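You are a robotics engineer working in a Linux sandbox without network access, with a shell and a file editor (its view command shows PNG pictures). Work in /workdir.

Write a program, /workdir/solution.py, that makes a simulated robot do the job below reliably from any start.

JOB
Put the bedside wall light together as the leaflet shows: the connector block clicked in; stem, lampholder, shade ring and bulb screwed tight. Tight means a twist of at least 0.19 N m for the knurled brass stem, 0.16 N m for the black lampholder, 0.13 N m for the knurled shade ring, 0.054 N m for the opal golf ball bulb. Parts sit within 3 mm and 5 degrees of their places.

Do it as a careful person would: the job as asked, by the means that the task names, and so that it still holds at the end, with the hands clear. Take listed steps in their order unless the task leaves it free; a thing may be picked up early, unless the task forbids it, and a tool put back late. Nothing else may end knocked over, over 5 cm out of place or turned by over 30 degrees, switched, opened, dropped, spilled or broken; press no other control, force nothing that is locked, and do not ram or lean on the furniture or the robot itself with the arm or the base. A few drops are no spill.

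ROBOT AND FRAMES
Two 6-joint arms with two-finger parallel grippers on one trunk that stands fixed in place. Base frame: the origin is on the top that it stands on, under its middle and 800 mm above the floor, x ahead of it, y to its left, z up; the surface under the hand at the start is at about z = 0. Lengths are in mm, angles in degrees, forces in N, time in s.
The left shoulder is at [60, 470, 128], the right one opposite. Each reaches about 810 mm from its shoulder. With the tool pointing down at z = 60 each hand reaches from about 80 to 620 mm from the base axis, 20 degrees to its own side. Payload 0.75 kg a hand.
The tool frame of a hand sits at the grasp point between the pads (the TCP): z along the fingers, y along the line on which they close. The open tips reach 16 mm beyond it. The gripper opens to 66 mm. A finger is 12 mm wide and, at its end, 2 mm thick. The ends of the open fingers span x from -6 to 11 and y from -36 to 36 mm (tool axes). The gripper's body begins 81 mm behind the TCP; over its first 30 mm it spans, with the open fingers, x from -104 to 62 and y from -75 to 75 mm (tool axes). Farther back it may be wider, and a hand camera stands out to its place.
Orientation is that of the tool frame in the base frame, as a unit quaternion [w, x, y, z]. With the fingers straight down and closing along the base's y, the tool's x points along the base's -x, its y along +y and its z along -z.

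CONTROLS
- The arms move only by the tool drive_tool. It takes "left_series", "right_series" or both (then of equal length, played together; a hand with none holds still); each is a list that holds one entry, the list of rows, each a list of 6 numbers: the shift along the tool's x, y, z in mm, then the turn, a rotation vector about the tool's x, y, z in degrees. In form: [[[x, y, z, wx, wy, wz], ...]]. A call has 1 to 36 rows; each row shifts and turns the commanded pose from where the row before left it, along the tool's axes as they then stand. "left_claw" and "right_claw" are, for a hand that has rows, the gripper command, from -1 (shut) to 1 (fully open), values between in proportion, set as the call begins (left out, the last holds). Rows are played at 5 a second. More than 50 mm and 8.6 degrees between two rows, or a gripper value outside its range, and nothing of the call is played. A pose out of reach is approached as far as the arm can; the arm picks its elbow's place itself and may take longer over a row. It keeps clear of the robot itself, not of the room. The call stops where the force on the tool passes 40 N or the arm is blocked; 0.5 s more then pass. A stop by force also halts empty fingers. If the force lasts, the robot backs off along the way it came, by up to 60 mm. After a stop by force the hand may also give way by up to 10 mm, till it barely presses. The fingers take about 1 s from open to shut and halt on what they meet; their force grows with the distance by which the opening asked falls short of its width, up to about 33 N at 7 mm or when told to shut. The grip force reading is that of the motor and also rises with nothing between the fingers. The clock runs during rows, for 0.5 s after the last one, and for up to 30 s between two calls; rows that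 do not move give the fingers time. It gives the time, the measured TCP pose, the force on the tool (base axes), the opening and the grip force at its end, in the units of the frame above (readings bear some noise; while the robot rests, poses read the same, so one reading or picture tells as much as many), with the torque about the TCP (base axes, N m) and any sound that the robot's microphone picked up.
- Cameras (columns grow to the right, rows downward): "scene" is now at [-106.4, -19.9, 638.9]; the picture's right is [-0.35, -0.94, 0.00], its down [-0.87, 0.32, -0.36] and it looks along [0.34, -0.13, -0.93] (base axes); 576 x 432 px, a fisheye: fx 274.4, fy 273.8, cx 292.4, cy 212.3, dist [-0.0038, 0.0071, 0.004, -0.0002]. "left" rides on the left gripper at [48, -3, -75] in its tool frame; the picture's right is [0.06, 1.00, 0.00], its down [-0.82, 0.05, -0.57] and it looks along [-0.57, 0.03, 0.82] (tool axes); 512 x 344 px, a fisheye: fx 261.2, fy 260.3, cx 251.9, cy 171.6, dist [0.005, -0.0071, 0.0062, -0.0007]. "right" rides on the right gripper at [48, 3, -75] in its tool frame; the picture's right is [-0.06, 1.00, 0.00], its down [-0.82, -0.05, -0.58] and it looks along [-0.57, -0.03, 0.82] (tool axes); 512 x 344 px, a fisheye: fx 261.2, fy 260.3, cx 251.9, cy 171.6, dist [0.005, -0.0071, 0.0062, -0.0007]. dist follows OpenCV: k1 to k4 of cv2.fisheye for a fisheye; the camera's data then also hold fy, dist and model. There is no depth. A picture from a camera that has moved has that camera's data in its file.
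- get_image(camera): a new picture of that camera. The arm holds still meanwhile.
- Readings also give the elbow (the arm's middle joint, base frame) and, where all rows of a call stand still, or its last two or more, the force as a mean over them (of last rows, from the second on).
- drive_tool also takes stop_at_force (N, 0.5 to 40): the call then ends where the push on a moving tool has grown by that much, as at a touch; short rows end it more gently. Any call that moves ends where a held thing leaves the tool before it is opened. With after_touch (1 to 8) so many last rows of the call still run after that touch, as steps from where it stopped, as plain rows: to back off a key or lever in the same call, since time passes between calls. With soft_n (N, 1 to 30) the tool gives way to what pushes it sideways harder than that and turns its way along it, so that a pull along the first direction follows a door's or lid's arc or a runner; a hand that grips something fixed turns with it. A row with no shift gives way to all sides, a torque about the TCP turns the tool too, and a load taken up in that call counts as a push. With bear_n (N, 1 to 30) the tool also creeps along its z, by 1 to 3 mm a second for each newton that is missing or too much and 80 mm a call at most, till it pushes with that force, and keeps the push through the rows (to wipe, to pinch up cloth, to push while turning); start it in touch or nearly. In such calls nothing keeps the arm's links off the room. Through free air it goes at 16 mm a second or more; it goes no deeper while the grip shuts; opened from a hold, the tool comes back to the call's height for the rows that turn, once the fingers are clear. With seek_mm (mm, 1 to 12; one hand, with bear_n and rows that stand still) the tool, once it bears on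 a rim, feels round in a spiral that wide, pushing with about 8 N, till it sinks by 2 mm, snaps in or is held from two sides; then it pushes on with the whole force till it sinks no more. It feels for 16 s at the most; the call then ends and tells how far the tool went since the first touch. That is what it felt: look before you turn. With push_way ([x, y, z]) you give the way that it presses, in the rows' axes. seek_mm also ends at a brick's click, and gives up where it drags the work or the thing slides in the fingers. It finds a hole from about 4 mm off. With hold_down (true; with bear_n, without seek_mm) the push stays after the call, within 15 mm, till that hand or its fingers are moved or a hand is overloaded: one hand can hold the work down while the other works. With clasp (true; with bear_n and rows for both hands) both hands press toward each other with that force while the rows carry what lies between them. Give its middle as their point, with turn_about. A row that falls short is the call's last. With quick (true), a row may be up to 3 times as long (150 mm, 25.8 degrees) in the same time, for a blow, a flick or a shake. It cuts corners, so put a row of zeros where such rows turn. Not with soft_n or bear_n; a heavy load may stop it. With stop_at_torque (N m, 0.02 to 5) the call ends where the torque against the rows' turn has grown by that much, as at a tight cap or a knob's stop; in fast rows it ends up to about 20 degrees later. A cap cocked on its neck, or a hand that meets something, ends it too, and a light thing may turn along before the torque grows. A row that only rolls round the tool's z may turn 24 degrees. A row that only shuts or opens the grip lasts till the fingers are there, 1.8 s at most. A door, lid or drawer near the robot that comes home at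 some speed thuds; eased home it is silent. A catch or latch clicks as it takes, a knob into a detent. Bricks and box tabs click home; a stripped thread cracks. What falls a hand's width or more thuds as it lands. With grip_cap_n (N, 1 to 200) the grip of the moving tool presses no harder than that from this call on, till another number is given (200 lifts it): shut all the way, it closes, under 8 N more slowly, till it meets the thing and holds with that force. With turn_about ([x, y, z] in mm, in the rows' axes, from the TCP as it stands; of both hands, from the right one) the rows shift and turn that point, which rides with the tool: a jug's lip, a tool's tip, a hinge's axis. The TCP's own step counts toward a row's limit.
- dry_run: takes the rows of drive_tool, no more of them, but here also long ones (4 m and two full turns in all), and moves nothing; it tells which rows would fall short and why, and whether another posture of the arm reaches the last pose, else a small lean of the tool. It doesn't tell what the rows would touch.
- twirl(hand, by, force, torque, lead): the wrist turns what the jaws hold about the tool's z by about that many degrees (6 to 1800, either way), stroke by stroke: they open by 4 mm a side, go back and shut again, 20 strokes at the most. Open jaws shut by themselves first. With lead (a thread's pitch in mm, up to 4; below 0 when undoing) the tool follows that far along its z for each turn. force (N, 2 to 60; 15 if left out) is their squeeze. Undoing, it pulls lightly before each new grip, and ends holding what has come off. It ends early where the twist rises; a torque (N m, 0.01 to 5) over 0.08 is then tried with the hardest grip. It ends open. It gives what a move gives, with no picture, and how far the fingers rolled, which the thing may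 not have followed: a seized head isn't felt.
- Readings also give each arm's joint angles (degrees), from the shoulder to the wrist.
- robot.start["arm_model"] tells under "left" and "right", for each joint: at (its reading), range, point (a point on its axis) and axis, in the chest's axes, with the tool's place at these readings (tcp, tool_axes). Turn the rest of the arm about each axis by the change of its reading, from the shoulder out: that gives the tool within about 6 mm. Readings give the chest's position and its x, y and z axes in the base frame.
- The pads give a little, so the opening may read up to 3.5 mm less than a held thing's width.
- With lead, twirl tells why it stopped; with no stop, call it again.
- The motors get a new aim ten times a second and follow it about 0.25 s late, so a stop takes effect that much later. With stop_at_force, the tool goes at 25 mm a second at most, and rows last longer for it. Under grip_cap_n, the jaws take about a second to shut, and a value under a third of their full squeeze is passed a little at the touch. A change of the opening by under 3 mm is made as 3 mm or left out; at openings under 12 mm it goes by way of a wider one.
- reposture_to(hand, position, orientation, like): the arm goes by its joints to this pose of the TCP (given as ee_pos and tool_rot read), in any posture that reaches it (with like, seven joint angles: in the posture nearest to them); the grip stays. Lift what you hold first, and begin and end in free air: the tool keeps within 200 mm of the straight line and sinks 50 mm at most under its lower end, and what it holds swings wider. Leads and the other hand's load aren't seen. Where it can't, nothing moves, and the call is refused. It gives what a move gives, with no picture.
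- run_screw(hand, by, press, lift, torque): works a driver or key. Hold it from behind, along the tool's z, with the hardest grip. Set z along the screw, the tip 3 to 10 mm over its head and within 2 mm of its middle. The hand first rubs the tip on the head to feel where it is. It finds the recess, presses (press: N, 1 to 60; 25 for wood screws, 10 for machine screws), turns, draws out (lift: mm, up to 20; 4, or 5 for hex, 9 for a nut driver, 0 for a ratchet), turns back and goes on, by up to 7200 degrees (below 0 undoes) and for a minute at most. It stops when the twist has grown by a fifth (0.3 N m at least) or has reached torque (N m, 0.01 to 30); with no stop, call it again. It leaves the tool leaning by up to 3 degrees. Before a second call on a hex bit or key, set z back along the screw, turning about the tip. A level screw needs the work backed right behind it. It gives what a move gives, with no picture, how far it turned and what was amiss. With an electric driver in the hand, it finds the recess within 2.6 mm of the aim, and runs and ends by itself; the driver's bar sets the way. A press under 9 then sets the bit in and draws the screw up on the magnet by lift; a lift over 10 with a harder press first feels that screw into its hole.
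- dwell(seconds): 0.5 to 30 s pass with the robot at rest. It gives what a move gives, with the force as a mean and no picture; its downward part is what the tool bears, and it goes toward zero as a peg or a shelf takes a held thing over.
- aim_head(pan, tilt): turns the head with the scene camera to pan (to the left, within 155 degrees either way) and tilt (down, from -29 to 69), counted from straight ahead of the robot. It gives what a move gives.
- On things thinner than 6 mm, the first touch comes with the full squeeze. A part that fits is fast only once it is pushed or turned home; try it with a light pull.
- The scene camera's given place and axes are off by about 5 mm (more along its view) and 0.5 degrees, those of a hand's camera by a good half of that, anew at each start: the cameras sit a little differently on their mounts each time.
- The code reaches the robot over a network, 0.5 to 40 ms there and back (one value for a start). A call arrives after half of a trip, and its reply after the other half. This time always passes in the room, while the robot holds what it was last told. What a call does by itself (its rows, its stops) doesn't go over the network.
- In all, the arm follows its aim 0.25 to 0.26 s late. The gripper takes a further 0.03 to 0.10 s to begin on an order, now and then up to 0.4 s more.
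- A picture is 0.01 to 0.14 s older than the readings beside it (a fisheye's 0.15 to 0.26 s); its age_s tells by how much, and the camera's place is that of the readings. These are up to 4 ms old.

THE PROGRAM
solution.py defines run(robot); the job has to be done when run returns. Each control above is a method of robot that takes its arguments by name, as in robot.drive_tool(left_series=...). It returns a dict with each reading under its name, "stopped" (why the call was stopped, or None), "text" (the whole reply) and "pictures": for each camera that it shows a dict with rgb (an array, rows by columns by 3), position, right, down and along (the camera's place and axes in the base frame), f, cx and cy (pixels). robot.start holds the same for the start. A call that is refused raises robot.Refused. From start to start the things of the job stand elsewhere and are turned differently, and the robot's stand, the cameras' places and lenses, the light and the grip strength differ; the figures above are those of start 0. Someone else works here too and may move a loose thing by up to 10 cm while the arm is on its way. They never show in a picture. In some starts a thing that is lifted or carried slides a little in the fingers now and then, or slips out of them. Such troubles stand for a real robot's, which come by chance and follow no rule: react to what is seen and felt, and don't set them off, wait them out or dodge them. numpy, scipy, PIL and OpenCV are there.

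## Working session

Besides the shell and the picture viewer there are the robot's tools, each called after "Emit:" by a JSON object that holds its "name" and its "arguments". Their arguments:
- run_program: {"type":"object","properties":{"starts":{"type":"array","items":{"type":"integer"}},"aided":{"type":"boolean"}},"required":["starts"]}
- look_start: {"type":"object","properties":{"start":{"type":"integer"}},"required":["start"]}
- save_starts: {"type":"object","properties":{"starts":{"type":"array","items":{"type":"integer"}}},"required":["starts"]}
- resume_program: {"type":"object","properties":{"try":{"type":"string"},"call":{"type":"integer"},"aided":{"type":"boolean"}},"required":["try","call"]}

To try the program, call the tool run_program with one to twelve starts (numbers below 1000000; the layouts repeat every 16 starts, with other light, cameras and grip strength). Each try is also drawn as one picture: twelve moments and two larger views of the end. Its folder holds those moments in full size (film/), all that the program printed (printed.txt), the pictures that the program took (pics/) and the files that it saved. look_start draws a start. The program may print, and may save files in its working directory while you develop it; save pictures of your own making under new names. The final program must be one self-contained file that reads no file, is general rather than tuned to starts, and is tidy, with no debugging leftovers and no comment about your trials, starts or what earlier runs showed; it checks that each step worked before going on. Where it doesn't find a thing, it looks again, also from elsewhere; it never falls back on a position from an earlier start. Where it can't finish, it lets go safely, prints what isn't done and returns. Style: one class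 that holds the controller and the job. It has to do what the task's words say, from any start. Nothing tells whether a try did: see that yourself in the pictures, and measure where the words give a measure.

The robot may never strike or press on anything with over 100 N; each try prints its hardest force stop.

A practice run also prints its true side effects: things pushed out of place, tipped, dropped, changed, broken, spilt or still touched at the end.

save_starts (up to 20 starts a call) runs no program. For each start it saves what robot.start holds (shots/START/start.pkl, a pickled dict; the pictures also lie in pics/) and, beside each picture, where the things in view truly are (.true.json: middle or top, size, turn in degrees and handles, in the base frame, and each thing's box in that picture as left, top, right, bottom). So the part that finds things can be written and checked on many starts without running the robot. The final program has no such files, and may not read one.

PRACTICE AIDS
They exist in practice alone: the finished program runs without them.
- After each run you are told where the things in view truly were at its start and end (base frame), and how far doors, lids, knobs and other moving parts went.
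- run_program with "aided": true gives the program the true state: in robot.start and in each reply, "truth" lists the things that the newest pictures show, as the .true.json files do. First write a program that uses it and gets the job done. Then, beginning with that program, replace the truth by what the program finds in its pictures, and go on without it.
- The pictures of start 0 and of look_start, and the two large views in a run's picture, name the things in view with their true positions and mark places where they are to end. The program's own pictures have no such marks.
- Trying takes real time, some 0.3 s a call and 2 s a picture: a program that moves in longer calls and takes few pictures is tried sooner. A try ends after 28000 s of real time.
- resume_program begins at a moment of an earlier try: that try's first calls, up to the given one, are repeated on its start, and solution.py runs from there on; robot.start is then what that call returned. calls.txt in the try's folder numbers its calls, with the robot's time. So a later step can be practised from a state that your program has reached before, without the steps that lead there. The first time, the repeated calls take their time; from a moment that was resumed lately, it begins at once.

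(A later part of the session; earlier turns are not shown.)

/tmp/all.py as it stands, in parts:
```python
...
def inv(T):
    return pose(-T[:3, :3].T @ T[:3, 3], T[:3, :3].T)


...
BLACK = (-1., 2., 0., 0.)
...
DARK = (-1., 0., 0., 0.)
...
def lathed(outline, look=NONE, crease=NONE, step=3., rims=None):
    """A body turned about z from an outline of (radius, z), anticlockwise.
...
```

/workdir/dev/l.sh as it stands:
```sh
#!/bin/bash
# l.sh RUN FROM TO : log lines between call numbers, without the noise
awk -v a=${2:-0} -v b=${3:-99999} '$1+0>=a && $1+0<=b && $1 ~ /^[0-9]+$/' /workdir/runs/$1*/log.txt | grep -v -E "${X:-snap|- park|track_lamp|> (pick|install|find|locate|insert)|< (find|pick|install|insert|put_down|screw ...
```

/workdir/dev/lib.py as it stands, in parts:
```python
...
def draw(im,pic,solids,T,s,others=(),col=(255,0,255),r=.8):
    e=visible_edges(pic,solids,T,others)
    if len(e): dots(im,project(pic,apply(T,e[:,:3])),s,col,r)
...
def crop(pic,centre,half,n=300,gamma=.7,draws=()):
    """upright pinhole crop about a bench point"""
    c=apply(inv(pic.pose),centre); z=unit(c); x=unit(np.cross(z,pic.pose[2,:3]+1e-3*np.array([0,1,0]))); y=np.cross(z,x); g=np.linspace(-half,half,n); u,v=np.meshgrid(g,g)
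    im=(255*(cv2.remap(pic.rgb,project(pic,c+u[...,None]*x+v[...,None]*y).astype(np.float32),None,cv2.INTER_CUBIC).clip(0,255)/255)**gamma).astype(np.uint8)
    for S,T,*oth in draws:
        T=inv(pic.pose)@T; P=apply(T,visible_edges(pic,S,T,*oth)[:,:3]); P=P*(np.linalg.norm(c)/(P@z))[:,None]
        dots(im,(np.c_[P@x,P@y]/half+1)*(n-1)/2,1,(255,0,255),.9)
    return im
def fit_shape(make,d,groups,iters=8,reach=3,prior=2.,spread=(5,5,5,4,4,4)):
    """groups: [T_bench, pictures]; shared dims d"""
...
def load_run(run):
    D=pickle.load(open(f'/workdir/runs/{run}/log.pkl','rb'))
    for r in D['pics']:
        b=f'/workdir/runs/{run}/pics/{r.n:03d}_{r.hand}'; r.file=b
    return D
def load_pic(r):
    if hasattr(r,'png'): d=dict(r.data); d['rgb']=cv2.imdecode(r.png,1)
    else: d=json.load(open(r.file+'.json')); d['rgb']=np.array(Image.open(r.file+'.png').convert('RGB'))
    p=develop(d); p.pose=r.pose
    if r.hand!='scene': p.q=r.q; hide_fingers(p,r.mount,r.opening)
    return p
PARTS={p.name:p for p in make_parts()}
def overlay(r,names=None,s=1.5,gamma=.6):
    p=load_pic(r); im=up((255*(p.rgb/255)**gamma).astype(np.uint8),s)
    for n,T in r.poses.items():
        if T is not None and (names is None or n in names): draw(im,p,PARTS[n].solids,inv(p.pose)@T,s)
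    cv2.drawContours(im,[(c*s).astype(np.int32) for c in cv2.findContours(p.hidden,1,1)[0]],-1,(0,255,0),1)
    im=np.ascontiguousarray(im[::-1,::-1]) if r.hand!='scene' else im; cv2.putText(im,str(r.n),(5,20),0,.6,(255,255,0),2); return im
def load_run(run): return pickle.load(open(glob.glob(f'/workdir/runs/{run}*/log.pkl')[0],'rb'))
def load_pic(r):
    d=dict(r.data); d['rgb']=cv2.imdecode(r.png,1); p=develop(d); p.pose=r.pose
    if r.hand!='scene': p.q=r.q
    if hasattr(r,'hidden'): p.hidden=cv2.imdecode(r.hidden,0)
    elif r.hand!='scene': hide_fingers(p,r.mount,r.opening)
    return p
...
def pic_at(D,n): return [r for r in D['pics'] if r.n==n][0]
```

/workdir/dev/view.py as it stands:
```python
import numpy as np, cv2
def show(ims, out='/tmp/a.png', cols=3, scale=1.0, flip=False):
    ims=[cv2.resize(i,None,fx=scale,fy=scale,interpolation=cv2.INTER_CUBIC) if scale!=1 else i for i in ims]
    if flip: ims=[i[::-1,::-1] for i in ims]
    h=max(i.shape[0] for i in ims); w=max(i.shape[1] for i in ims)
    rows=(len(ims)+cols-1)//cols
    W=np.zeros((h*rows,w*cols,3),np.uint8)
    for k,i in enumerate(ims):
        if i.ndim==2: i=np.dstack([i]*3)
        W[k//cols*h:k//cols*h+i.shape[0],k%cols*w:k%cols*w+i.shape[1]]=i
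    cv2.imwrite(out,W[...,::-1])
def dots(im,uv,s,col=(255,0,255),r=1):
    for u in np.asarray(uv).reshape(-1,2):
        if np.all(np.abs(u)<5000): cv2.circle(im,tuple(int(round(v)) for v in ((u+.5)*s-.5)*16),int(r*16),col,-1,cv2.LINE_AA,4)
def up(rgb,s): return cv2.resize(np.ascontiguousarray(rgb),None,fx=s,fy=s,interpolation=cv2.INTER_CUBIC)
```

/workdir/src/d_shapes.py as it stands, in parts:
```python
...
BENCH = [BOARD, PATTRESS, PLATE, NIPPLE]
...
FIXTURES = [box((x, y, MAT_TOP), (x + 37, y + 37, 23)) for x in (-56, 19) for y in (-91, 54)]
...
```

```bash
cd /workdir; X='snap|- park|track_lamp|> (pick|install|find|locate|insert|fit)|< (find|pick|install|insert|put_down|screw|fit)|- (withdraw|survey|release|shut)|  fit ' dev/l.sh 023 365 700 | cut -c1-200
```

```text
 365 741 > learn_arms
 365 741 < learn_arms 
 365 741 == MARK find shade
 372 762 < locate True shade: mine [45.5 -194.7 24.3] t0.0 ERR [0.5 0.3 -0.7] t0 y-90 
 372 762 - choose_move move(right tilt 58 w 3 final True <[45.5 -194.7 12.2] t0.0 h150> -> <[0.0 0.0 120.0] t0.0 h-135>) 
 376 770 - confirm (<[45.8 -195.9 12.2] t0.8 h150>,1.2) [r [-50.4 -136.0 64.4] t58 r48 o66.0 F[-0.3 1.2 3.4] tw0.03] shade: mine [46.0 -195.8 24.3] t0.8 ERR [1.0 -0.8 -0.7] t0 y-90 
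 379 773 - confirm (<[45.5 -195.7 12.3] t0.9 h150>,0.3) [r [-32.6 -147.1 53.3] t58 r48 o66.0 F[-1.3 5.7 -0.3] tw0.05] shade: mine [45.7 -195.7 24.4] t0.9 ERR [0.7 -0.7 -0.6] t0 y-90 
 383 781 - measure_held shade: mine [45.8 -197.1 52.3] t0.9 ERR [-1.2 -1.1 2.3] t4 y-89 grip <[3.5 -14.8 75.6] t121.9 h-90> 
 384 787 - measure_held shade: mine [-0.6 -0.5 173.3] t0.3 ERR [0.4 -1.5 2.3] t3 y-14 grip <[3.5 -14.8 75.6] t121.9 h-90> 
 384 787 - carry [r [-54.0 -48.9 188.7] t58 r1 foot [-0.6 -0.5 161.2] t0.3 o1.6 F[-0.2 1.9 2.9] tw-0.04] 
 386 790 - watch fit(0.96 of 139 x[-3.5 4.4 -3.1 -2.9 1.0 -0.0]) shade: mine [-1.3 1.1 170.2] t3.3 ERR [-0.3 0.1 0.2] t4 y-14 grip <[2.2 -12.2 77.3] t119.1 h-92> 
 387 792 - hover [r [-53.0 -50.1 183.4] t61 r12 foot [-0.2 1.2 156.7] t0.3 o1.6 F[0.1 2.8 2.5] tw-0.04] 
 388 792 - watch fit(0.97 of 142 x[2.9 -2.4 1.2 0.2 -0.1 -0.0]) shade: mine [-0.2 1.5 170.1] t0.5 ERR [-0.2 -0.5 0.1] t0 y-14 grip <[1.9 -13.4 77.0] t119.3 h-91> 
 389 794 - hover [r [-53.3 -51.5 178.5] t61 r13 foot [-0.4 -0.1 152.5] t0.2 o1.6 F[-1.2 0.4 1.7] tw-0.01] 
 390 796 - lower <[0.0 -0.5 145.3] t0.1 h-135> [r [-52.9 -51.9 171.1] t61 r16 foot [0.0 -0.5 145.3] t0.1 o1.6 F[-0.9 1.2 2.1] tw-0.04] 
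 391 796 - watch fit(0.98 of 144 x[-0.1 -0.4 -0.4 -0.1 0.0 0.0]) shade: mine [-0.1 -0.8 156.9] t0.1 ERR [-0.1 0.2 -0.1] t1 y-14 grip <[2.2 -12.9 76.9] t119.2 h-91> 
 393 803 - lower <[0.6 -1.0 120.2] t0.2 h-135> [r [-52.2 -52.2 146.4] t61 r26 foot [0.6 -1.0 120.2] t0.2 o1.6 F[-0.7 -0.4 2.5] tw-0.03] 
 397 810 == MARK inspect shade
 397 810 > inspect shade
 401 818 < inspect True shade: mine [1.1 -0.5 131.7] t0.8 ERR [0.1 0.5 -0.3] t0 y-14 
 401 818 == MARK find shade ring
 407 833 < locate True shade ring: mine [1.1 -313.7 18.6] t0.0 ERR [0.1 -0.7 -0.4] t0 y-8 
 407 833 - choose_move move(right tilt 0 w 43 final True <[1.1 -313.7 12.1] t0.0 h30> -> <[0.0 0.0 122.0] t0.0 h60>) 
 411 841 - confirm (<[0.0 -313.2 12.1] t0.2 h30>,1.2) [r [1.7 -312.6 80.6] t0 r3 o66.0 F[6.3 5.6 -0.6] tw-0.02] shade ring: mine [-0.0 -313.2 18.6] t0.2 ERR [-1.0 -0.2 -0.4] t0 y-8 
 413 843 - confirm (<[-0.1 -312.3 12.2] t0.5 h30>,1.0) [r [-1.1 -313.4 48.5] t0 r4 o66.0 F[0.6 -0.9 3.7] tw0.03] shade ring: mine [-0.2 -312.3 18.6] t0.5 ERR [-1.2 0.7 -0.4] t0 y-8 
 418 850 - measure_held fit(0.78 of 118 x[-0.5 0.2 -0.0 0.1 -0.6 0.0]) shade ring: mine [-0.8 -312.0 46.9] t0.8 ERR [-0.8 1.0 -0.1] t0 y-7 grip <[-1.0 0.3 24.4] t179.5 h180> 
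 421 862 - measure_held fit(0.64 of 119 x[-0.9 0.1 -0.0 0.0 -0.8 0.0]) shade ring: mine [1.3 -1.0 170.6] t0.5 ERR [0.3 0.0 -0.4] t1 y-171 grip <[-2.0 0.4 24.4] t178.7 h180> 
 421 862 - carry [r [2.2 0.5 188.6] t1 r-165 foot [1.3 -1.0 164.2] t0.5 o40.9 F[-4.9 -11.8 -5.0] tw-0.04] 
 423 865 - hover [r [0.8 2.0 175.3] t1 r-165 foot [0.1 0.7 150.8] t0.0 o40.9 F[5.6 13.2 4.1] tw-0.01] 
 424 867 - lower <[-0.1 0.2 144.7] t0.1 h-130> [r [0.6 1.6 169.2] t1 r-165 foot [-0.1 0.2 144.7] t0.1 o40.9 F[6.1 12.1 2.8] tw-0.05] 
 425 870 > screw right shade ring
 427 876 - stroke False [r [-0.7 1.1 166.5] t1 r165 o41.2 F[1.3 4.3 -2.6] tw0.03] 
 434 891 XX regrip it is no longer on its thread [r [-0.7 0.9 166.4] t0 r-165 o0.0 F[-1.8 -4.9 -1.5] tw-0.03]
 434 891 > recover move(right tilt 0 w 43 final True <[1.1 -313.7 12.1] t0.0 h30> -> <[0.0 0.0 122.0] t0.0 h60>)
 438 898 < recover 
 438 898 == MARK inspect shade ring
 438 898 > inspect shade ring
 442 907 < inspect True shade ring: mine [0.3 1.3 135.2] t0.2 ERR [0.3 1.3 -0.8] t0 y-138 
 442 907 > reach_thread shade ring
 452 937 < reach_thread right 
 452 937 > screw right shade ring
 454 943 - stroke False [r [0.6 -1.3 150.0] t0 r165 o41.2 F[-0.3 -1.0 -5.3] tw0.03] 
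 461 956 - regrip [r [1.5 0.3 152.1] t0 r-165 o41.2 F[0.0 -1.7 6.0] tw-0.00] shade ring: mine [0.0 0.0 133.4] t0.0 ERR [0.0 0.0 -0.6] t0 y-113 
 463 966 - stroke False [r [0.3 -0.5 149.6] t1 r79 o41.2 F[0.8 0.7 8.4] tw0.08] 
 471 979 - regrip [r [1.1 -0.6 149.8] t0 r-165 o41.2 F[1.7 3.2 -0.3] tw-0.01] shade ring: mine [0.0 0.0 131.7] t0.0 ERR [0.0 0.0 -1.3] t0 y2 
 473 992 - stroke False [r [-1.1 -1.1 148.6] t0 r80 o41.2 F[-2.0 -5.0 -3.0] tw0.08] 
 482 1006 - regrip [r [0.4 -1.3 148.0] t0 r-165 o41.9 F[2.9 7.7 0.2] tw0.03] shade ring: mine [0.0 0.0 130.3] t0.0 ERR [0.0 0.0 -0.7] t0 y118 
 484 1018 - stroke False [r [-1.1 -2.5 145.5] t0 r80 o41.2 F[3.4 9.2 3.4] tw0.06] 
 492 1031 - regrip [r [0.6 -1.0 147.8] t0 r-165 o41.9 F[1.8 5.5 -0.1] tw-0.05] shade ring: mine [0.0 0.0 129.0] t0.0 ERR [0.0 0.0 0.0] t0 y-122 
 494 1032 !! stopped in row 7 (right hand): the torque grew by the amount asked; the commanded pose is now the measured one | None
 494 1035 - stroke True [r [0.9 -2.1 146.9] t0 r-125 o41.2 F[2.1 6.0 5.9] tw-0.07] 
 503 1046 - regrip [r [1.1 -0.5 148.7] t0 r-165 o41.9 F[-2.8 -4.9 2.0] tw0.01] shade ring: mine [0.0 0.0 129.0] t0.0 ERR [0.0 0.0 -0.0] t0 y-155 
 505 1048 !! stopped in row 13 (right hand): the torque grew by the amount asked; the commanded pose is now the measured one | None
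 505 1054 roll to -136.7 at -156.3 tw -0.03
 505 1054 - tighten True [r [1.6 -0.4 148.5] t0 r-156 o40.9 F[3.0 4.6 6.2] tw-0.03] 
 509 1060 == MARK inspect shade ring
 509 1060 > inspect shade ring
 513 1070 < inspect True shade ring: mine [-1.1 -1.7 127.9] t0.7 ERR [-1.1 -1.7 -1.1] t0 y-162 
 513 1070 == MARK find bulb
 519 1084 < locate True bulb: mine [109.3 -314.8 30.5] t72.4 ERR [-1.7 -2.8 0.5] t72 y173 
 519 1084 - choose_move move(right tilt 85 w 45 final True <[73.7 -322.9 18.9] t72.4 h13> -> <[0.0 0.0 131.0] t0.0 h-30>) 
 527 1103 - confirm (<[74.9 -319.5 19.2] t72.7 h13>,3.6) [r [109.7 -298.9 81.7] t19 r-142 o65.7 F[-4.6 -2.6 -0.9] tw-0.07] bulb: mine [110.5 -311.4 30.6] t72.7 ERR [-0.5 0.6 0.6] t72 y173 
 529 1105 - confirm (<[74.8 -319.0 19.4] t73.0 h13>,0.4) [r [116.2 -301.7 63.0] t19 r-141 o65.7 F[0.3 1.1 2.9] tw-0.00] bulb: mine [110.5 -311.0 30.7] t73.0 ERR [-0.5 1.0 0.7] t72 y173 
 533 1114 - measure_held bulb: mine [109.9 -312.5 59.0] t73.5 ERR [-0.1 0.5 2.0] t70 y176 grip <[-51.4 -0.0 9.0] t95.0 h0> 
 535 1128 - measure_held bulb: mine [-1.6 -0.2 200.8] t0.7 ERR [-0.6 0.8 0.8] t6 y-20 grip <[-51.4 -0.0 9.0] t95.0 h0> 
 535 1128 - carry [r [2.2 -2.3 214.6] t84 r68 foot [-1.4 -0.6 162.5] t0.7 o42.8 F[-8.3 -7.1 -0.2] tw0.00] 
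 537 1131 - watch fit(0.72 of 67 x[-0.3 -0.4 -3.8 4.1 6.6 -0.0]) bulb: mine [-2.3 -0.4 201.0] t7.2 ERR [-1.3 -0.4 1.0] t6 y-20 grip <[-50.4 -0.3 14.6] t102.8 h-0> 
 539 1134 - hover [r [3.3 -0.4 209.2] t77 r69 foot [0.6 1.0 156.8] t0.4 o42.8 F[10.0 8.4 -0.9] tw0.02] 
 540 1134 - watch fit(0.59 of 62 x[3.2 0.5 1.4 5.2 1.5 0.0]) bulb: mine [-0.6 3.8 195.4] t5.7 ERR [-2.6 3.8 1.4] t1 y-21 grip <[-48.9 4.3 19.4] t106.7 h-4> 
 545 1140 - hover [r [4.1 -3.8 202.4] t74 r73 foot [0.1 -1.2 149.9] t0.5 o42.8 F[7.7 7.7 -1.8] tw0.02] 
 546 1142 - lower <[-0.9 0.1 149.5] t0.4 h-30> [r [3.0 -2.9 202.0] t74 r73 foot [-0.9 0.1 149.5] t0.4 o42.8 F[3.2 1.9 9.1] tw-0.12] 
 547 1142 - watch fit(0.57 of 59 x[-1.6 0.6 0.7 -3.0 5.6 -0.9]) bulb: mine [-0.3 -0.4 189.7] t8.2 ERR [-2.3 4.6 2.7] t8 y-20 grip <[-48.3 0.4 14.1] t100.1 h1> 
 549 1144 - watch fit(0.51 of 66 x[-0.2 0.6 0.1 -0.4 -0.4 0.0]) bulb: mine [0.1 -1.2 192.7] t0.9 ERR [-1.9 4.8 2.7] t1 y-21 grip <[-48.2 0.7 14.2] t99.6 h2> 
 550 1146 - hover [r [4.5 -4.8 202.3] t80 r65 foot [0.6 -0.1 152.4] t0.3 o42.8 F[1.2 0.0 2.0] tw-0.00] 
 551 1148 - lower <[-0.4 1.6 149.6] t0.7 h-30> [r [3.6 -3.8 199.4] t81 r64 foot [-0.4 1.6 149.6] t0.7 o42.8 F[0.5 1.3 3.9] tw0.04] 
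 552 1148 - watch fit(0.58 of 59 x[-1.9 1.4 -1.1 4.7 9.5 -0.1]) bulb: mine [-0.7 1.4 187.7] t0.7 ERR [-1.7 4.4 2.7] t2 y-21 grip <[-48.2 0.4 14.9] t100.1 h2> 
 554 1149 - watch fit(0.50 of 66 x[3.3 0.3 2.0 1.3 0.3 -0.0]) bulb: mine [0.3 3.2 191.9] t1.3 ERR [-2.7 6.2 4.9] t2 y-21 grip <[-46.6 3.0 17.5] t101.0 h1> 
 559 1154 - hover [r [6.2 -7.4 202.1] t79 r65 foot [1.1 0.5 153.1] t0.3 o42.8 F[-3.6 -2.5 3.7] tw0.02] 
 560 1156 - lower <[0.5 1.5 152.9] t1.2 h-30> [r [5.4 -7.2 201.8] t79 r64 foot [0.5 1.5 152.9] t1.2 o42.8 F[1.6 1.7 12.2] tw-0.09] 
 561 1156 - watch fit(0.49 of 67 x[-1.0 0.6 -1.1 1.0 7.6 -0.4]) bulb: mine [1.0 0.3 190.6] t3.0 ERR [-3.0 6.3 3.6] t1 y-20 grip <[-47.6 1.0 15.0] t98.1 h4> 
 563 1158 - watch fit(0.49 of 66 x[-0.6 -0.3 -2.4 0.6 8.7 -0.7]) bulb: mine [0.4 -1.3 189.2] t4.8 ERR [-1.6 4.7 2.2] t3 y-19 grip <[-49.5 -2.3 12.3] t96.0 h8> 
 567 1163 - hover [r [2.5 -6.7 201.7] t84 r57 foot [-1.1 0.6 151.3] t0.4 o42.8 F[0.7 0.6 -4.3] tw0.01] 
 568 1165 - lower <[-1.1 1.1 144.6] t0.4 h-30> [r [2.6 -6.8 194.9] t84 r56 foot [-1.1 1.1 144.6] t0.4 o42.8 F[1.6 1.4 1.9] tw-0.03] 
 569 1165 XX watch it has slid in the fingers [r [2.6 -6.8 194.9] t84 r56 foot [-1.1 1.1 144.6] t0.4 o42.8 F[1.6 1.4 1.9] tw-0.03]
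 569 1165 > recover move(right tilt 85 w 45 final True <[73.7 -322.9 18.9] t72.4 h13> -> <[0.0 0.0 131.0] t0.0 h-30>)
 570 1167 > put_down right <[73.7 -322.9 18.9] t72.4 h13>
 573 1185 - measure_held bulb: mine [109.7 -314.7 59.8] t72.0 ERR [2.7 -3.7 -2.2] t70 y-176 grip <[-49.5 -2.3 12.3] t96.0 h8> 
 573 1185 - carry [r [117.8 -306.5 69.0] t18 r-152 foot [74.1 -322.3 48.0] t72.0 o42.8 F[1.5 0.3 3.5] tw-0.01] 
 577 1189 - hover [r [117.0 -306.4 44.6] t18 r-150 foot [73.2 -322.8 24.1] t72.5 o42.5 F[-5.8 -5.0 0.4] tw-0.06] 
 578 1191 - lower <[74.0 -321.9 17.6] t72.1 h13> [r [117.6 -305.1 38.4] t18 r-149 foot [74.0 -321.9 17.6] t72.1 o42.5 F[0.6 -0.1 4.7] tw0.03] 
 582 1198 < recover 
 582 1198 == MARK find bulb
 586 1204 < locate True bulb: mine [106.6 -314.3 35.2] t88.8 ERR [-0.4 -0.3 0.2] t90 y-74 
 586 1204 - choose_move move(right tilt 90 w 45 final False <[69.7 -324.4 34.4] t88.8 h15> -> <[-48.4 -150.0 18.8] t73.0 h180>) 
 588 1211 - confirm (<[70.1 -324.2 34.8] t89.3 h15>,0.5) [r [116.4 -298.8 85.8] t15 r-155 o65.7 F[-5.3 -4.6 -0.2] tw-0.04] bulb: mine [107.0 -314.0 35.3] t89.3 ERR [-0.0 0.0 0.3] t90 y-74 
 590 1213 - confirm (<[70.3 -324.0 35.3] t90.0 h15>,0.4) [r [118.8 -303.3 63.6] t15 r-155 o65.7 F[-0.3 1.6 3.7] tw-0.04] bulb: mine [107.3 -314.1 35.3] t90.0 ERR [0.3 -0.1 0.3] t90 y-74 
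 595 1223 - measure_held bulb: mine [106.2 -313.7 63.2] t90.5 ERR [-1.8 3.3 12.2] t90 y-72 grip <[-52.8 0.2 4.6] t90.2 h-0> 
 595 1223 > put_down right <[-48.4 -150.0 18.8] t73.0 h180>
 597 1234 - measure_held bulb: mine [-83.9 -150.9 59.5] t73.1 ERR [4.1 0.1 12.5] t72 y76 grip <[-52.8 0.2 4.6] t90.2 h-0> 
 597 1234 - carry [r [-96.5 -150.9 67.9] t17 r53 foot [-47.3 -150.8 48.4] t73.1 o43.7 F[4.6 6.3 -2.2] tw0.00] 
 602 1240 - hover [r [-97.3 -149.0 44.6] t17 r51 foot [-48.1 -148.8 25.0] t73.0 o43.7 F[0.4 3.9 17.7] tw-0.03] 
 603 1242 XX lower it slipped out of the fingers [r [-98.4 -154.9 30.6] t18 r51 o40.9 F[-0.7 -0.7 12.9] tw0.03]
 603 1242 > recover move(right tilt 90 w 45 final False <[69.7 -324.4 34.4] t88.8 h15> -> <[-48.4 -150.0 18.8] t73.0 h180>)
 607 1250 == MARK stop
 607 1250 XX recover dev: too many setbacks
 608 1254 cpu 20.966392975
```

```bash
cd /workdir && cat > /tmp/t.py <<'E'
exec(open('dev/lib.py').read())
D=load_run('023')
print([ (r.n,r.hand) for r in D['pics'] if r.n>510])
ims=[overlay(pic_at(D,n),['bulb'],s=1.6,gamma=.8) for n in (386,529,537,547)]
show(ims,cols=2)
E
python3 /tmp/t.py
```

```text
[(511, 'right'), (513, 'right'), (515, 'scene'), (517, 'right'), (519, 'right'), (522, 'left'), (525, 'right'), (527, 'right'), (529, 'right'), (537, 'left'), (540, 'left'), (547, 'left'), (549, 'left'), (552, 'left'), (554, 'left'), (561, 'left'), (563, 'left'), (569, 'left'), (584, 'right'), (586, 'right'), (588, 'right'), (590, 'right')]
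```

View /tmp/a.png

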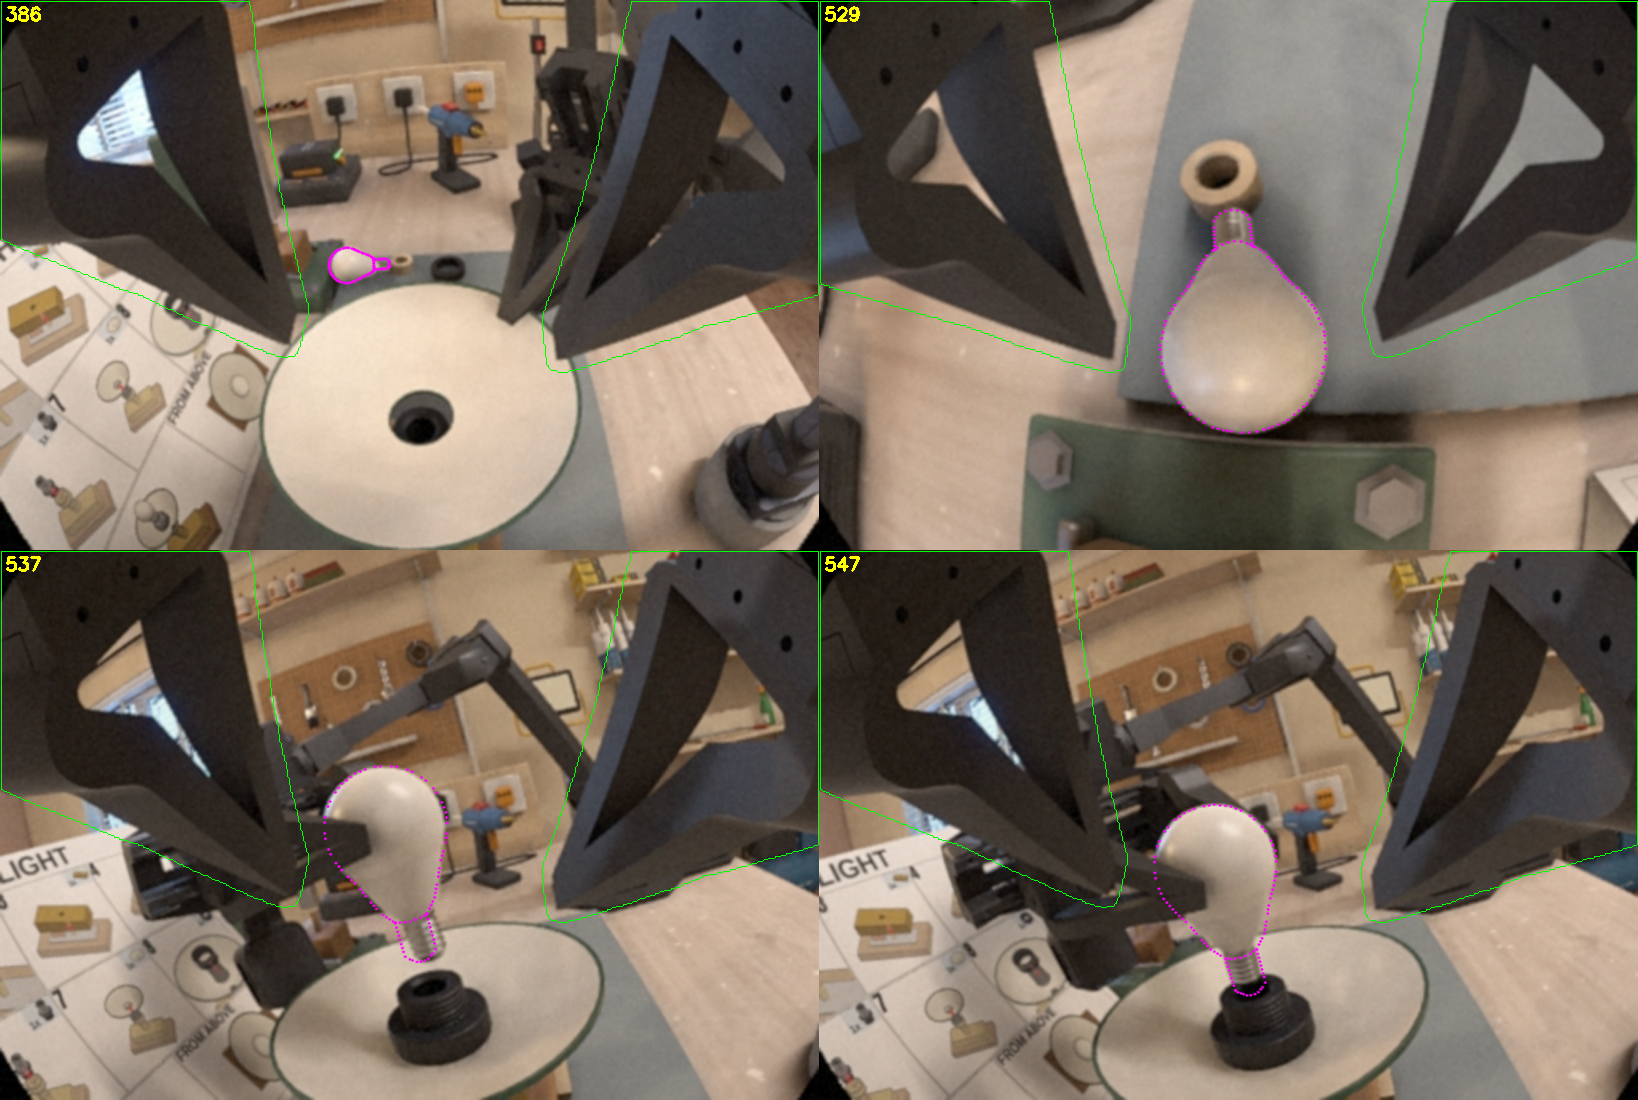

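```bash
cd /workdir && cat > /tmp/t.py <<'E'
exec(open('dev/lib.py').read())
D=load_run('023')
ims=[]
for n in (399,401,440,442,511,513,537,549):
    r=pic_at(D,n); p=load_pic(r)
    ims.append(crop(p,(0,0,138),36,400,.5))
show(ims,cols=4)
E
python3 /tmp/t.py
```

```text
(no output)
```

View /tmp/a.png

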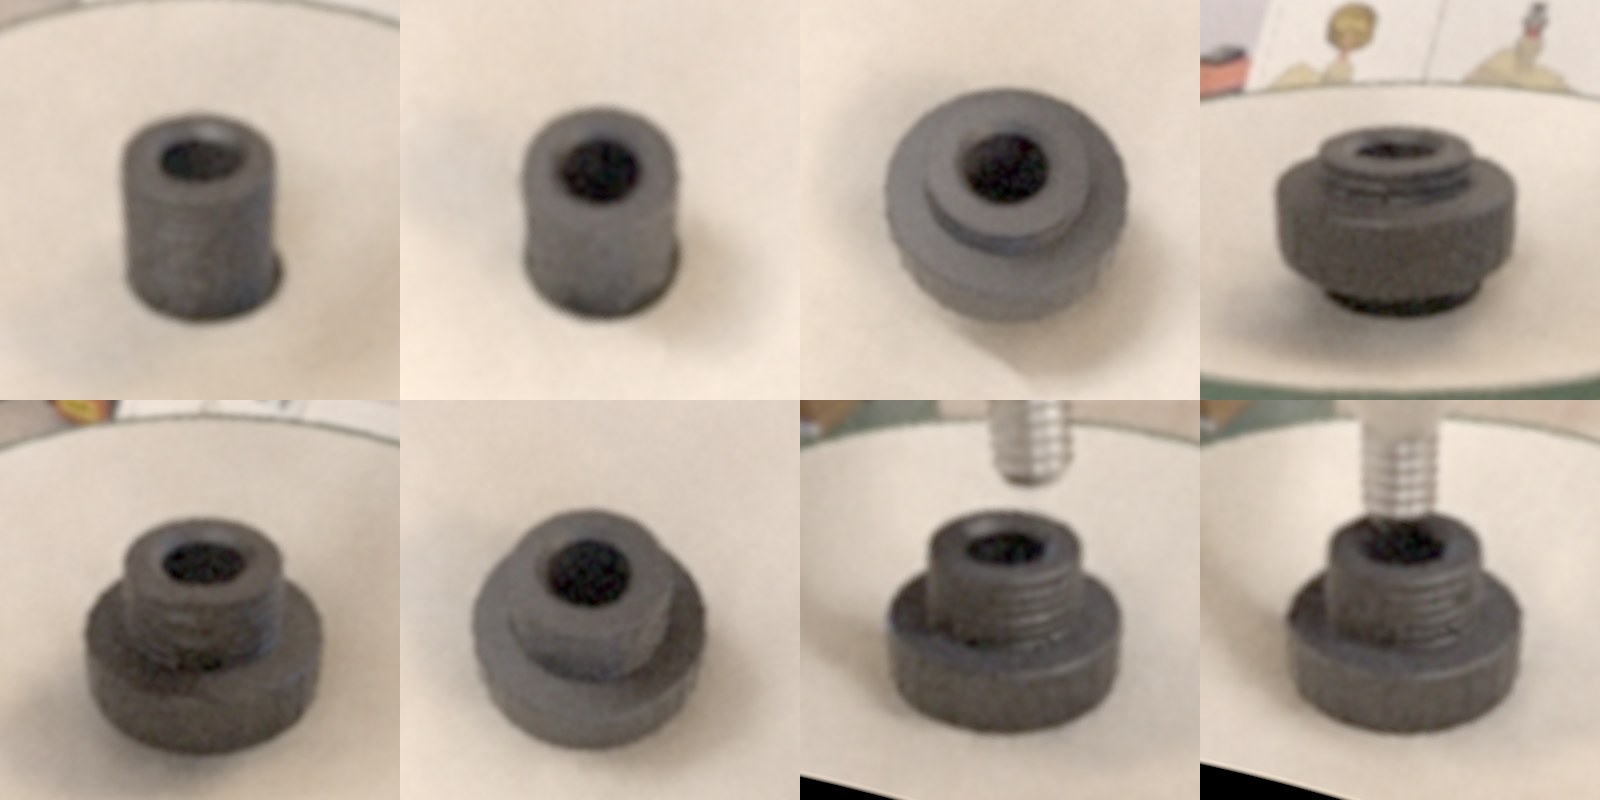

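```bash
cd /workdir && cat > /tmp/t.py <<'E'
exec(open('dev/lib.py').read())
D=load_run('023')
P=lambda n: load_pic(pic_at(D,n))
for look in (BLACK,DARK):
    mk=lambda d:[lathed([(0,d[0]),(d[1],d[0]),(d[1],d[2]),(d[3],d[2]),(d[3],149),(0,149)],look,step=2)]
    G=[[np.eye(4),[P(n)]] for n in (511,513,537,540,549)]
    fit_shape(mk,[122.5,21.6,135,13.3],G,spread=(3,3,3,.3,.3,.3))
    mk=lambda d:[lathed([(0,d[0]),(d[1],d[0]),(d[1],149),(0,149)],look,step=2)]
    G=[[np.eye(4),[P(n)]] for n in (399,401,421)]
    fit_shape(mk,[121,13.3],G,spread=(3,3,3,.3,.3,.3))
t=pic_at(D,549).truth
for k in t:
    if any(w in k for w in ('ring','holder','shade','bulb')): print(k,t[k]['centre'],t[k].get('size'))
E
python3 /tmp/t.py
```

```text
[123.32  21.68 135.07  13.77] sd [0.3  0.19 0.24 0.16] share [0.97 0.97 0.98 0.97 0.92]
   at [ 0.03 -1.65 -1.19] tilt 0.3 head 161
   at [-1.26 -1.76 -1.17] tilt 0.1 head 122
   at [-0.07 -3.3  -1.06] tilt 0.2 head 92
   at [-0.06 -2.74 -1.11] tilt 0.1 head 84
   at [-0.21 -2.77 -1.1 ] tilt 0.0 head 12
[121.27  13.66] sd [0.52 0.16] share [0.84 0.78 0.6 ]
   at [-0.33 -0.27 -0.98] tilt 0.1 head 177
   at [ 2.56 -4.56  4.57] tilt 0.1 head 105
   at [1.72 1.92 1.91] tilt 0.2 head -173
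[123.3   21.67 135.08  13.77] sd [0.3  0.19 0.24 0.16] share [0.97 0.97 0.98 0.97 0.92]
   at [ 0.01 -1.65 -1.2 ] tilt 0.3 head 159
   at [-1.24 -1.73 -1.18] tilt 0.1 head 128
   at [-0.07 -3.31 -1.08] tilt 0.2 head 92
   at [-0.07 -2.87 -1.16] tilt 0.1 head 81
   at [-0.22 -2.78 -1.11] tilt 0.1 head 7
[121.25  13.66] sd [0.52 0.16] share [0.84 0.78 0.56]
   at [-0.28 -0.23 -1.03] tilt 0.1 head 176
   at [ 2.55 -4.53  4.53] tilt 0.1 head 105
   at [1.56 1.99 1.68] tilt 0.2 head -155
brass lampholder cup [259.0, -12.0, 104.0] [44.0, 44.0, 16.0]
enamel dish shade [259.0, -11.0, 132.0] [140.0, 140.0, 25.0]
black lampholder [259.0, -10.0, 124.0] [40.0, 40.0, 50.0]
knurled shade ring [259.0, -10.0, 129.0] [43.0, 43.0, 13.0]
opal golf ball bulb [261.0, -16.0, 190.0] [45.0, 45.0, 76.0]
```

```bash
cd /workdir && X='zzz' dev/l.sh 023 365 570 | grep -E "snap|fit shade ring" | cut -c1-130; cat > /tmp/t.py <<'E'
exec(open('dev/lib.py').read())
D=load_run('023')
for r in D['pics']:
    t=r.truth
    if r.n in (401,421,442,511,513,522,525,537,549,569): print(r.n,[(k.split()[-1],t[k]['centre'],t[k]['tilt'],t[k]['yaw']) for k in t if k in r.fresh and any(w in k for w in ('ring','black','pattress','board'))])
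E
python3 /tmp/t.py
```

```text
 370 756 . snap right [-4.5 -217.1 209.9] SIGHT sd [3.4 2.1] [5.9 -2.8] False
 372 762 . snap right [100.1 -200.8 212.5] sd [3.4 2.1] [5.9 -2.8] False
 374 764 . snap right [23.8 -75.6 199.9] SIGHT sd [3.3 1.9] [6.0 -3.4] True
 376 770 . snap right [-133.1 -144.6 99.0] sd [3.3 1.9] [6.0 -3.4] True
 379 773 . snap right [-115.0 -155.8 88.3] sd [3.3 1.9] [6.0 -3.4] True
 386 790 . snap left [-25.6 111.0 322.8] sd [3.4 1.6] [4.5 -3.5] True
 388 792 . snap left [-25.4 110.8 323.0] sd [3.4 1.6] [4.5 -3.5] True
 391 796 . snap left [-24.9 110.1 323.2] sd [3.4 1.6] [4.5 -3.5] True
 399 814 . snap right [-115.0 -101.7 256.9] sd [3.6 2.4] [6.0 -3.4] False
 401 818 . snap right [50.7 -95.6 297.5] sd [3.6 2.4] [6.0 -3.4] False
 401 818 > fit shade ring
 405 826 . snap right [-40.4 -328.9 158.6] sd [3.6 2.4] [6.0 -3.4] False
 407 833 . snap right [43.3 -319.0 160.3] sd [3.6 2.4] [6.0 -3.4] False
 409 838 . snap right [-40.3 -169.1 151.6] SIGHT sd [3.3 1.9] [6.1 -2.2] True
 411 841 . snap right [-43.9 -331.6 155.6] sd [3.3 1.9] [6.1 -2.2] True
 413 843 . snap right [-47.2 -332.2 123.2] sd [3.3 1.9] [6.1 -2.2] True
 418 850 . snap right [-48.2 -331.6 139.4] sd [3.3 1.9] [6.1 -2.2] True
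 421 862 . snap right [38.8 33.0 264.3] sd [3.3 1.9] [6.1 -2.2] True
 431 882 . snap right [35.4 32.5 244.7] sd [3.6 2.4] [6.1 -2.2] False
 431 882 fit shade ring <[0.0 0.0 142.0] t0.0 h0> -> <[0.1 0.8 140.0] t0.1 h-0> 0.29 of 126
 440 900 . snap right [46.4 -52.6 256.5] sd [3.6 2.4] [6.1 -2.2] False
 442 907 . snap right [-115.9 -70.1 189.8] sd [3.6 2.4] [6.1 -2.2] False
 442 907 fit shade ring <[0.0 0.0 122.0] t0.0 h0> -> <[-0.1 0.9 123.8] t2.2 h-0> 0.28 of 162
 442 907 fit shade ring <[0.0 0.0 131.0] t0.0 h0> -> <[0.3 1.3 128.7] t0.2 h0> 0.75 of 165
 442 907 fit shade ring <[0.0 0.0 140.0] t0.0 h0> -> <[2.4 -0.2 141.6] t1.9 h-0> 0.27 of 225
 442 907 fit shade ring <[0.0 0.0 149.0] t0.0 h0> -> <[0.9 -1.1 149.3] t4.0 h0> 0.13 of 241
 444 913 . snap right [-34.7 -88.2 197.1] SIGHT sd [3.3 1.9] [5.8 -4.5] True
 458 949 . snap right [37.5 32.3 226.4] sd [3.6 2.4] [5.8 -4.5] False
 458 949 fit shade ring <[0.0 0.0 126.0] t0.0 h0> -> <[0.3 -1.3 127.9] t0.6 h-0> 0.78 of 100
 467 971 . snap right [38.0 33.0 222.6] sd [3.6 2.4] [5.8 -4.5] False
 467 971 fit shade ring <[0.0 0.0 124.9] t0.0 h0> -> <[0.9 -0.2 125.6] t0.1 h0> 0.67 of 90
 477 998 . snap right [35.5 32.4 224.5] sd [3.6 2.4] [5.8 -4.5] False
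 477 998 fit shade ring <[0.0 0.0 123.2] t0.0 h0> -> <[0.2 -0.7 124.5] t1.0 h0> 0.73 of 90
 488 1023 . snap right [37.0 30.5 220.5] sd [3.6 2.4] [5.8 -4.5] False
 488 1023 fit shade ring <[0.0 0.0 122.0] t0.0 h0> -> <[-0.6 -2.1 123.2] t1.0 h-0> 0.71 of 81
 498 1038 . snap right [37.8 31.2 221.7] sd [3.6 2.4] [5.8 -4.5] False
 498 1038 fit shade ring <[0.0 0.0 122.2] t0.0 h0> -> <[-0.7 -2.0 122.8] t1.0 h-0> 0.69 of 79
 511 1066 . snap right [-87.0 -77.7 224.0] sd [3.6 2.4] [5.8 -4.5] False
 513 1070 . snap right [38.7 -72.6 254.0] sd [3.6 2.4] [5.8 -4.5] False
 513 1070 fit shade ring <[0.0 0.0 122.0] t0.0 h0> -> <[-1.0 -1.8 121.4] t0.7 h0> 0.74 of 167
 513 1070 fit shade ring <[0.0 0.0 131.0] t0.0 h0> -> <[-1.3 -1.2 134.4] t3.2 h-0> 0.27 of 199
 513 1070 fit shade ring <[0.0 0.0 140.0] t0.0 h0> -> <[-0.7 -1.8 139.7] t5.2 h0> 0.16 of 235
 513 1070 fit shade ring <[0.0 0.0 149.0] t0.0 h0> -> <[-0.2 -1.0 151.7] t2.0 h-0> 0.10 of 264
 517 1078 . snap right [44.3 -364.2 174.8] sd [3.6 2.4] [5.8 -4.5] False
 519 1084 . snap right [146.2 -343.4 186.7] sd [3.6 2.4] [5.8 -4.5] False
 522 1092 . snap left [-57.0 166.9 149.6] SIGHT sd [3.4 1.6] [5.0 -4.3] True
 525 1098 . snap right [-63.6 -159.8 148.4] SIGHT sd [3.3 1.9] [6.3 -1.7] True
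 527 1103 . snap right [137.7 -280.1 165.1] sd [3.3 1.9] [6.3 -1.7] True
 529 1105 . snap right [144.8 -282.5 145.9] sd [3.3 1.9] [6.3 -1.7] True
 537 1131 . snap left [-42.6 146.8 231.7] sd [3.4 1.6] [5.0 -4.3] True
 540 1134 . snap left [-42.0 146.4 232.2] sd [3.4 1.6] [5.0 -4.3] True
 547 1142 . snap left [-41.4 145.8 232.7] sd [3.4 1.6] [5.0 -4.3] True
 549 1144 . snap left [-41.2 145.6 232.7] sd [3.7 2.2] [5.0 -4.3] False
 552 1148 . snap left [-41.0 145.5 232.6] sd [3.7 2.2] [5.0 -4.3] False
 554 1149 . snap left [-41.0 145.5 232.5] sd [3.7 2.2] [5.0 -4.3] False
 561 1156 . snap left [-40.8 145.5 232.0] sd [3.7 2.2] [5.0 -4.3] False
 563 1158 . snap left [-40.8 145.4 231.9] sd [3.7 2.2] [5.0 -4.3] False
 569 1165 . snap left [-40.6 145.3 231.7] sd [3.7 2.2] [5.0 -4.3] False
401 [('lampholder', [260.0, -10.0, 124.0], 0, -17.0), ('ring', [261.0, -323.0, 19.0], 0, -8.0), ('pattress', [260.0, -10.0, 40.0], 0, -90.0), ('board', [260.0, -10.0, 14.0], 0, -90.0)]
421 [('lampholder', [260.0, -10.0, 124.0], 0, -17.0), ('ring', [261.0, -11.0, 171.0], 1, -171.0), ('pattress', [260.0, -10.0, 40.0], 0, -90.0), ('board', [260.0, -10.0, 14.0], 0, -90.0)]
442 [('lampholder', [260.0, -10.0, 124.0], 0, -17.0), ('ring', [260.0, -10.0, 136.0], 0, -138.0), ('pattress', [260.0, -10.0, 40.0], 0, -90.0), ('board', [260.0, -10.0, 14.0], 0, -90.0)]
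511 [('lampholder', [259.0, -11.0, 124.0], 0, -21.0), ('ring', [259.0, -11.0, 129.0], 0, -162.0), ('pattress', [259.0, -11.0, 40.0], 0, -90.0), ('board', [260.0, -10.0, 14.0], 0, -90.0)]
513 [('lampholder', [259.0, -11.0, 124.0], 0, -21.0), ('ring', [259.0, -11.0, 129.0], 0, -162.0), ('pattress', [259.0, -11.0, 40.0], 0, -90.0), ('board', [260.0, -10.0, 14.0], 0, -90.0)]
522 [('lampholder', [259.0, -11.0, 124.0], 0, -21.0), ('ring', [259.0, -11.0, 129.0], 0, -162.0), ('pattress', [259.0, -11.0, 40.0], 0, -90.0), ('board', [260.0, -10.0, 14.0], 0, -90.0)]
525 [('lampholder', [259.0, -11.0, 124.0], 0, -21.0), ('ring', [259.0, -11.0, 129.0], 0, -162.0), ('pattress', [259.0, -11.0, 40.0], 0, -90.0), ('board', [260.0, -10.0, 14.0], 0, -90.0)]
537 [('lampholder', [259.0, -11.0, 124.0], 0, -21.0), ('ring', [259.0, -11.0, 129.0], 0, -162.0), ('pattress', [259.0, -11.0, 40.0], 0, -90.0), ('board', [260.0, -10.0, 14.0], 0, -90.0)]
549 [('lampholder', [259.0, -10.0, 124.0], 0, -21.0), ('ring', [259.0, -10.0, 129.0], 0, -162.0), ('pattress', [259.0, -10.0, 40.0], 0, -90.0), ('board', [260.0, -10.0, 14.0], 0, -90.0)]
569 [('lampholder', [259.0, -11.0, 124.0], 0, -21.0), ('ring', [259.0, -11.0, 129.0], 0, -162.0), ('pattress', [259.0, -11.0, 40.0], 0, -90.0), ('board', [260.0, -10.0, 14.0], 0, -90.0)]
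```

```bash
cd /workdir && cat > /tmp/t.py <<'E'
exec(open('dev/lib.py').read())
D=load_run('023')
ims=[]
for n in (409,444,522,525):
    r=pic_at(D,n); p=load_pic(r); s=1.6
    im=up((255*(p.rgb/255)**.7).astype(np.uint8),s); view=inv(p.pose)
    oth=[(PARTS[k].solids,view@T) for k,T in r.poses.items() if T is not None]+[(FIXTURES,view)]
    draw(im,p,BENCH[1:],view,s,oth,r=1.2); ims.append(im[::-1,::-1])
show(ims,cols=2)
E
python3 /tmp/t.py
```

```text
(no output)
```

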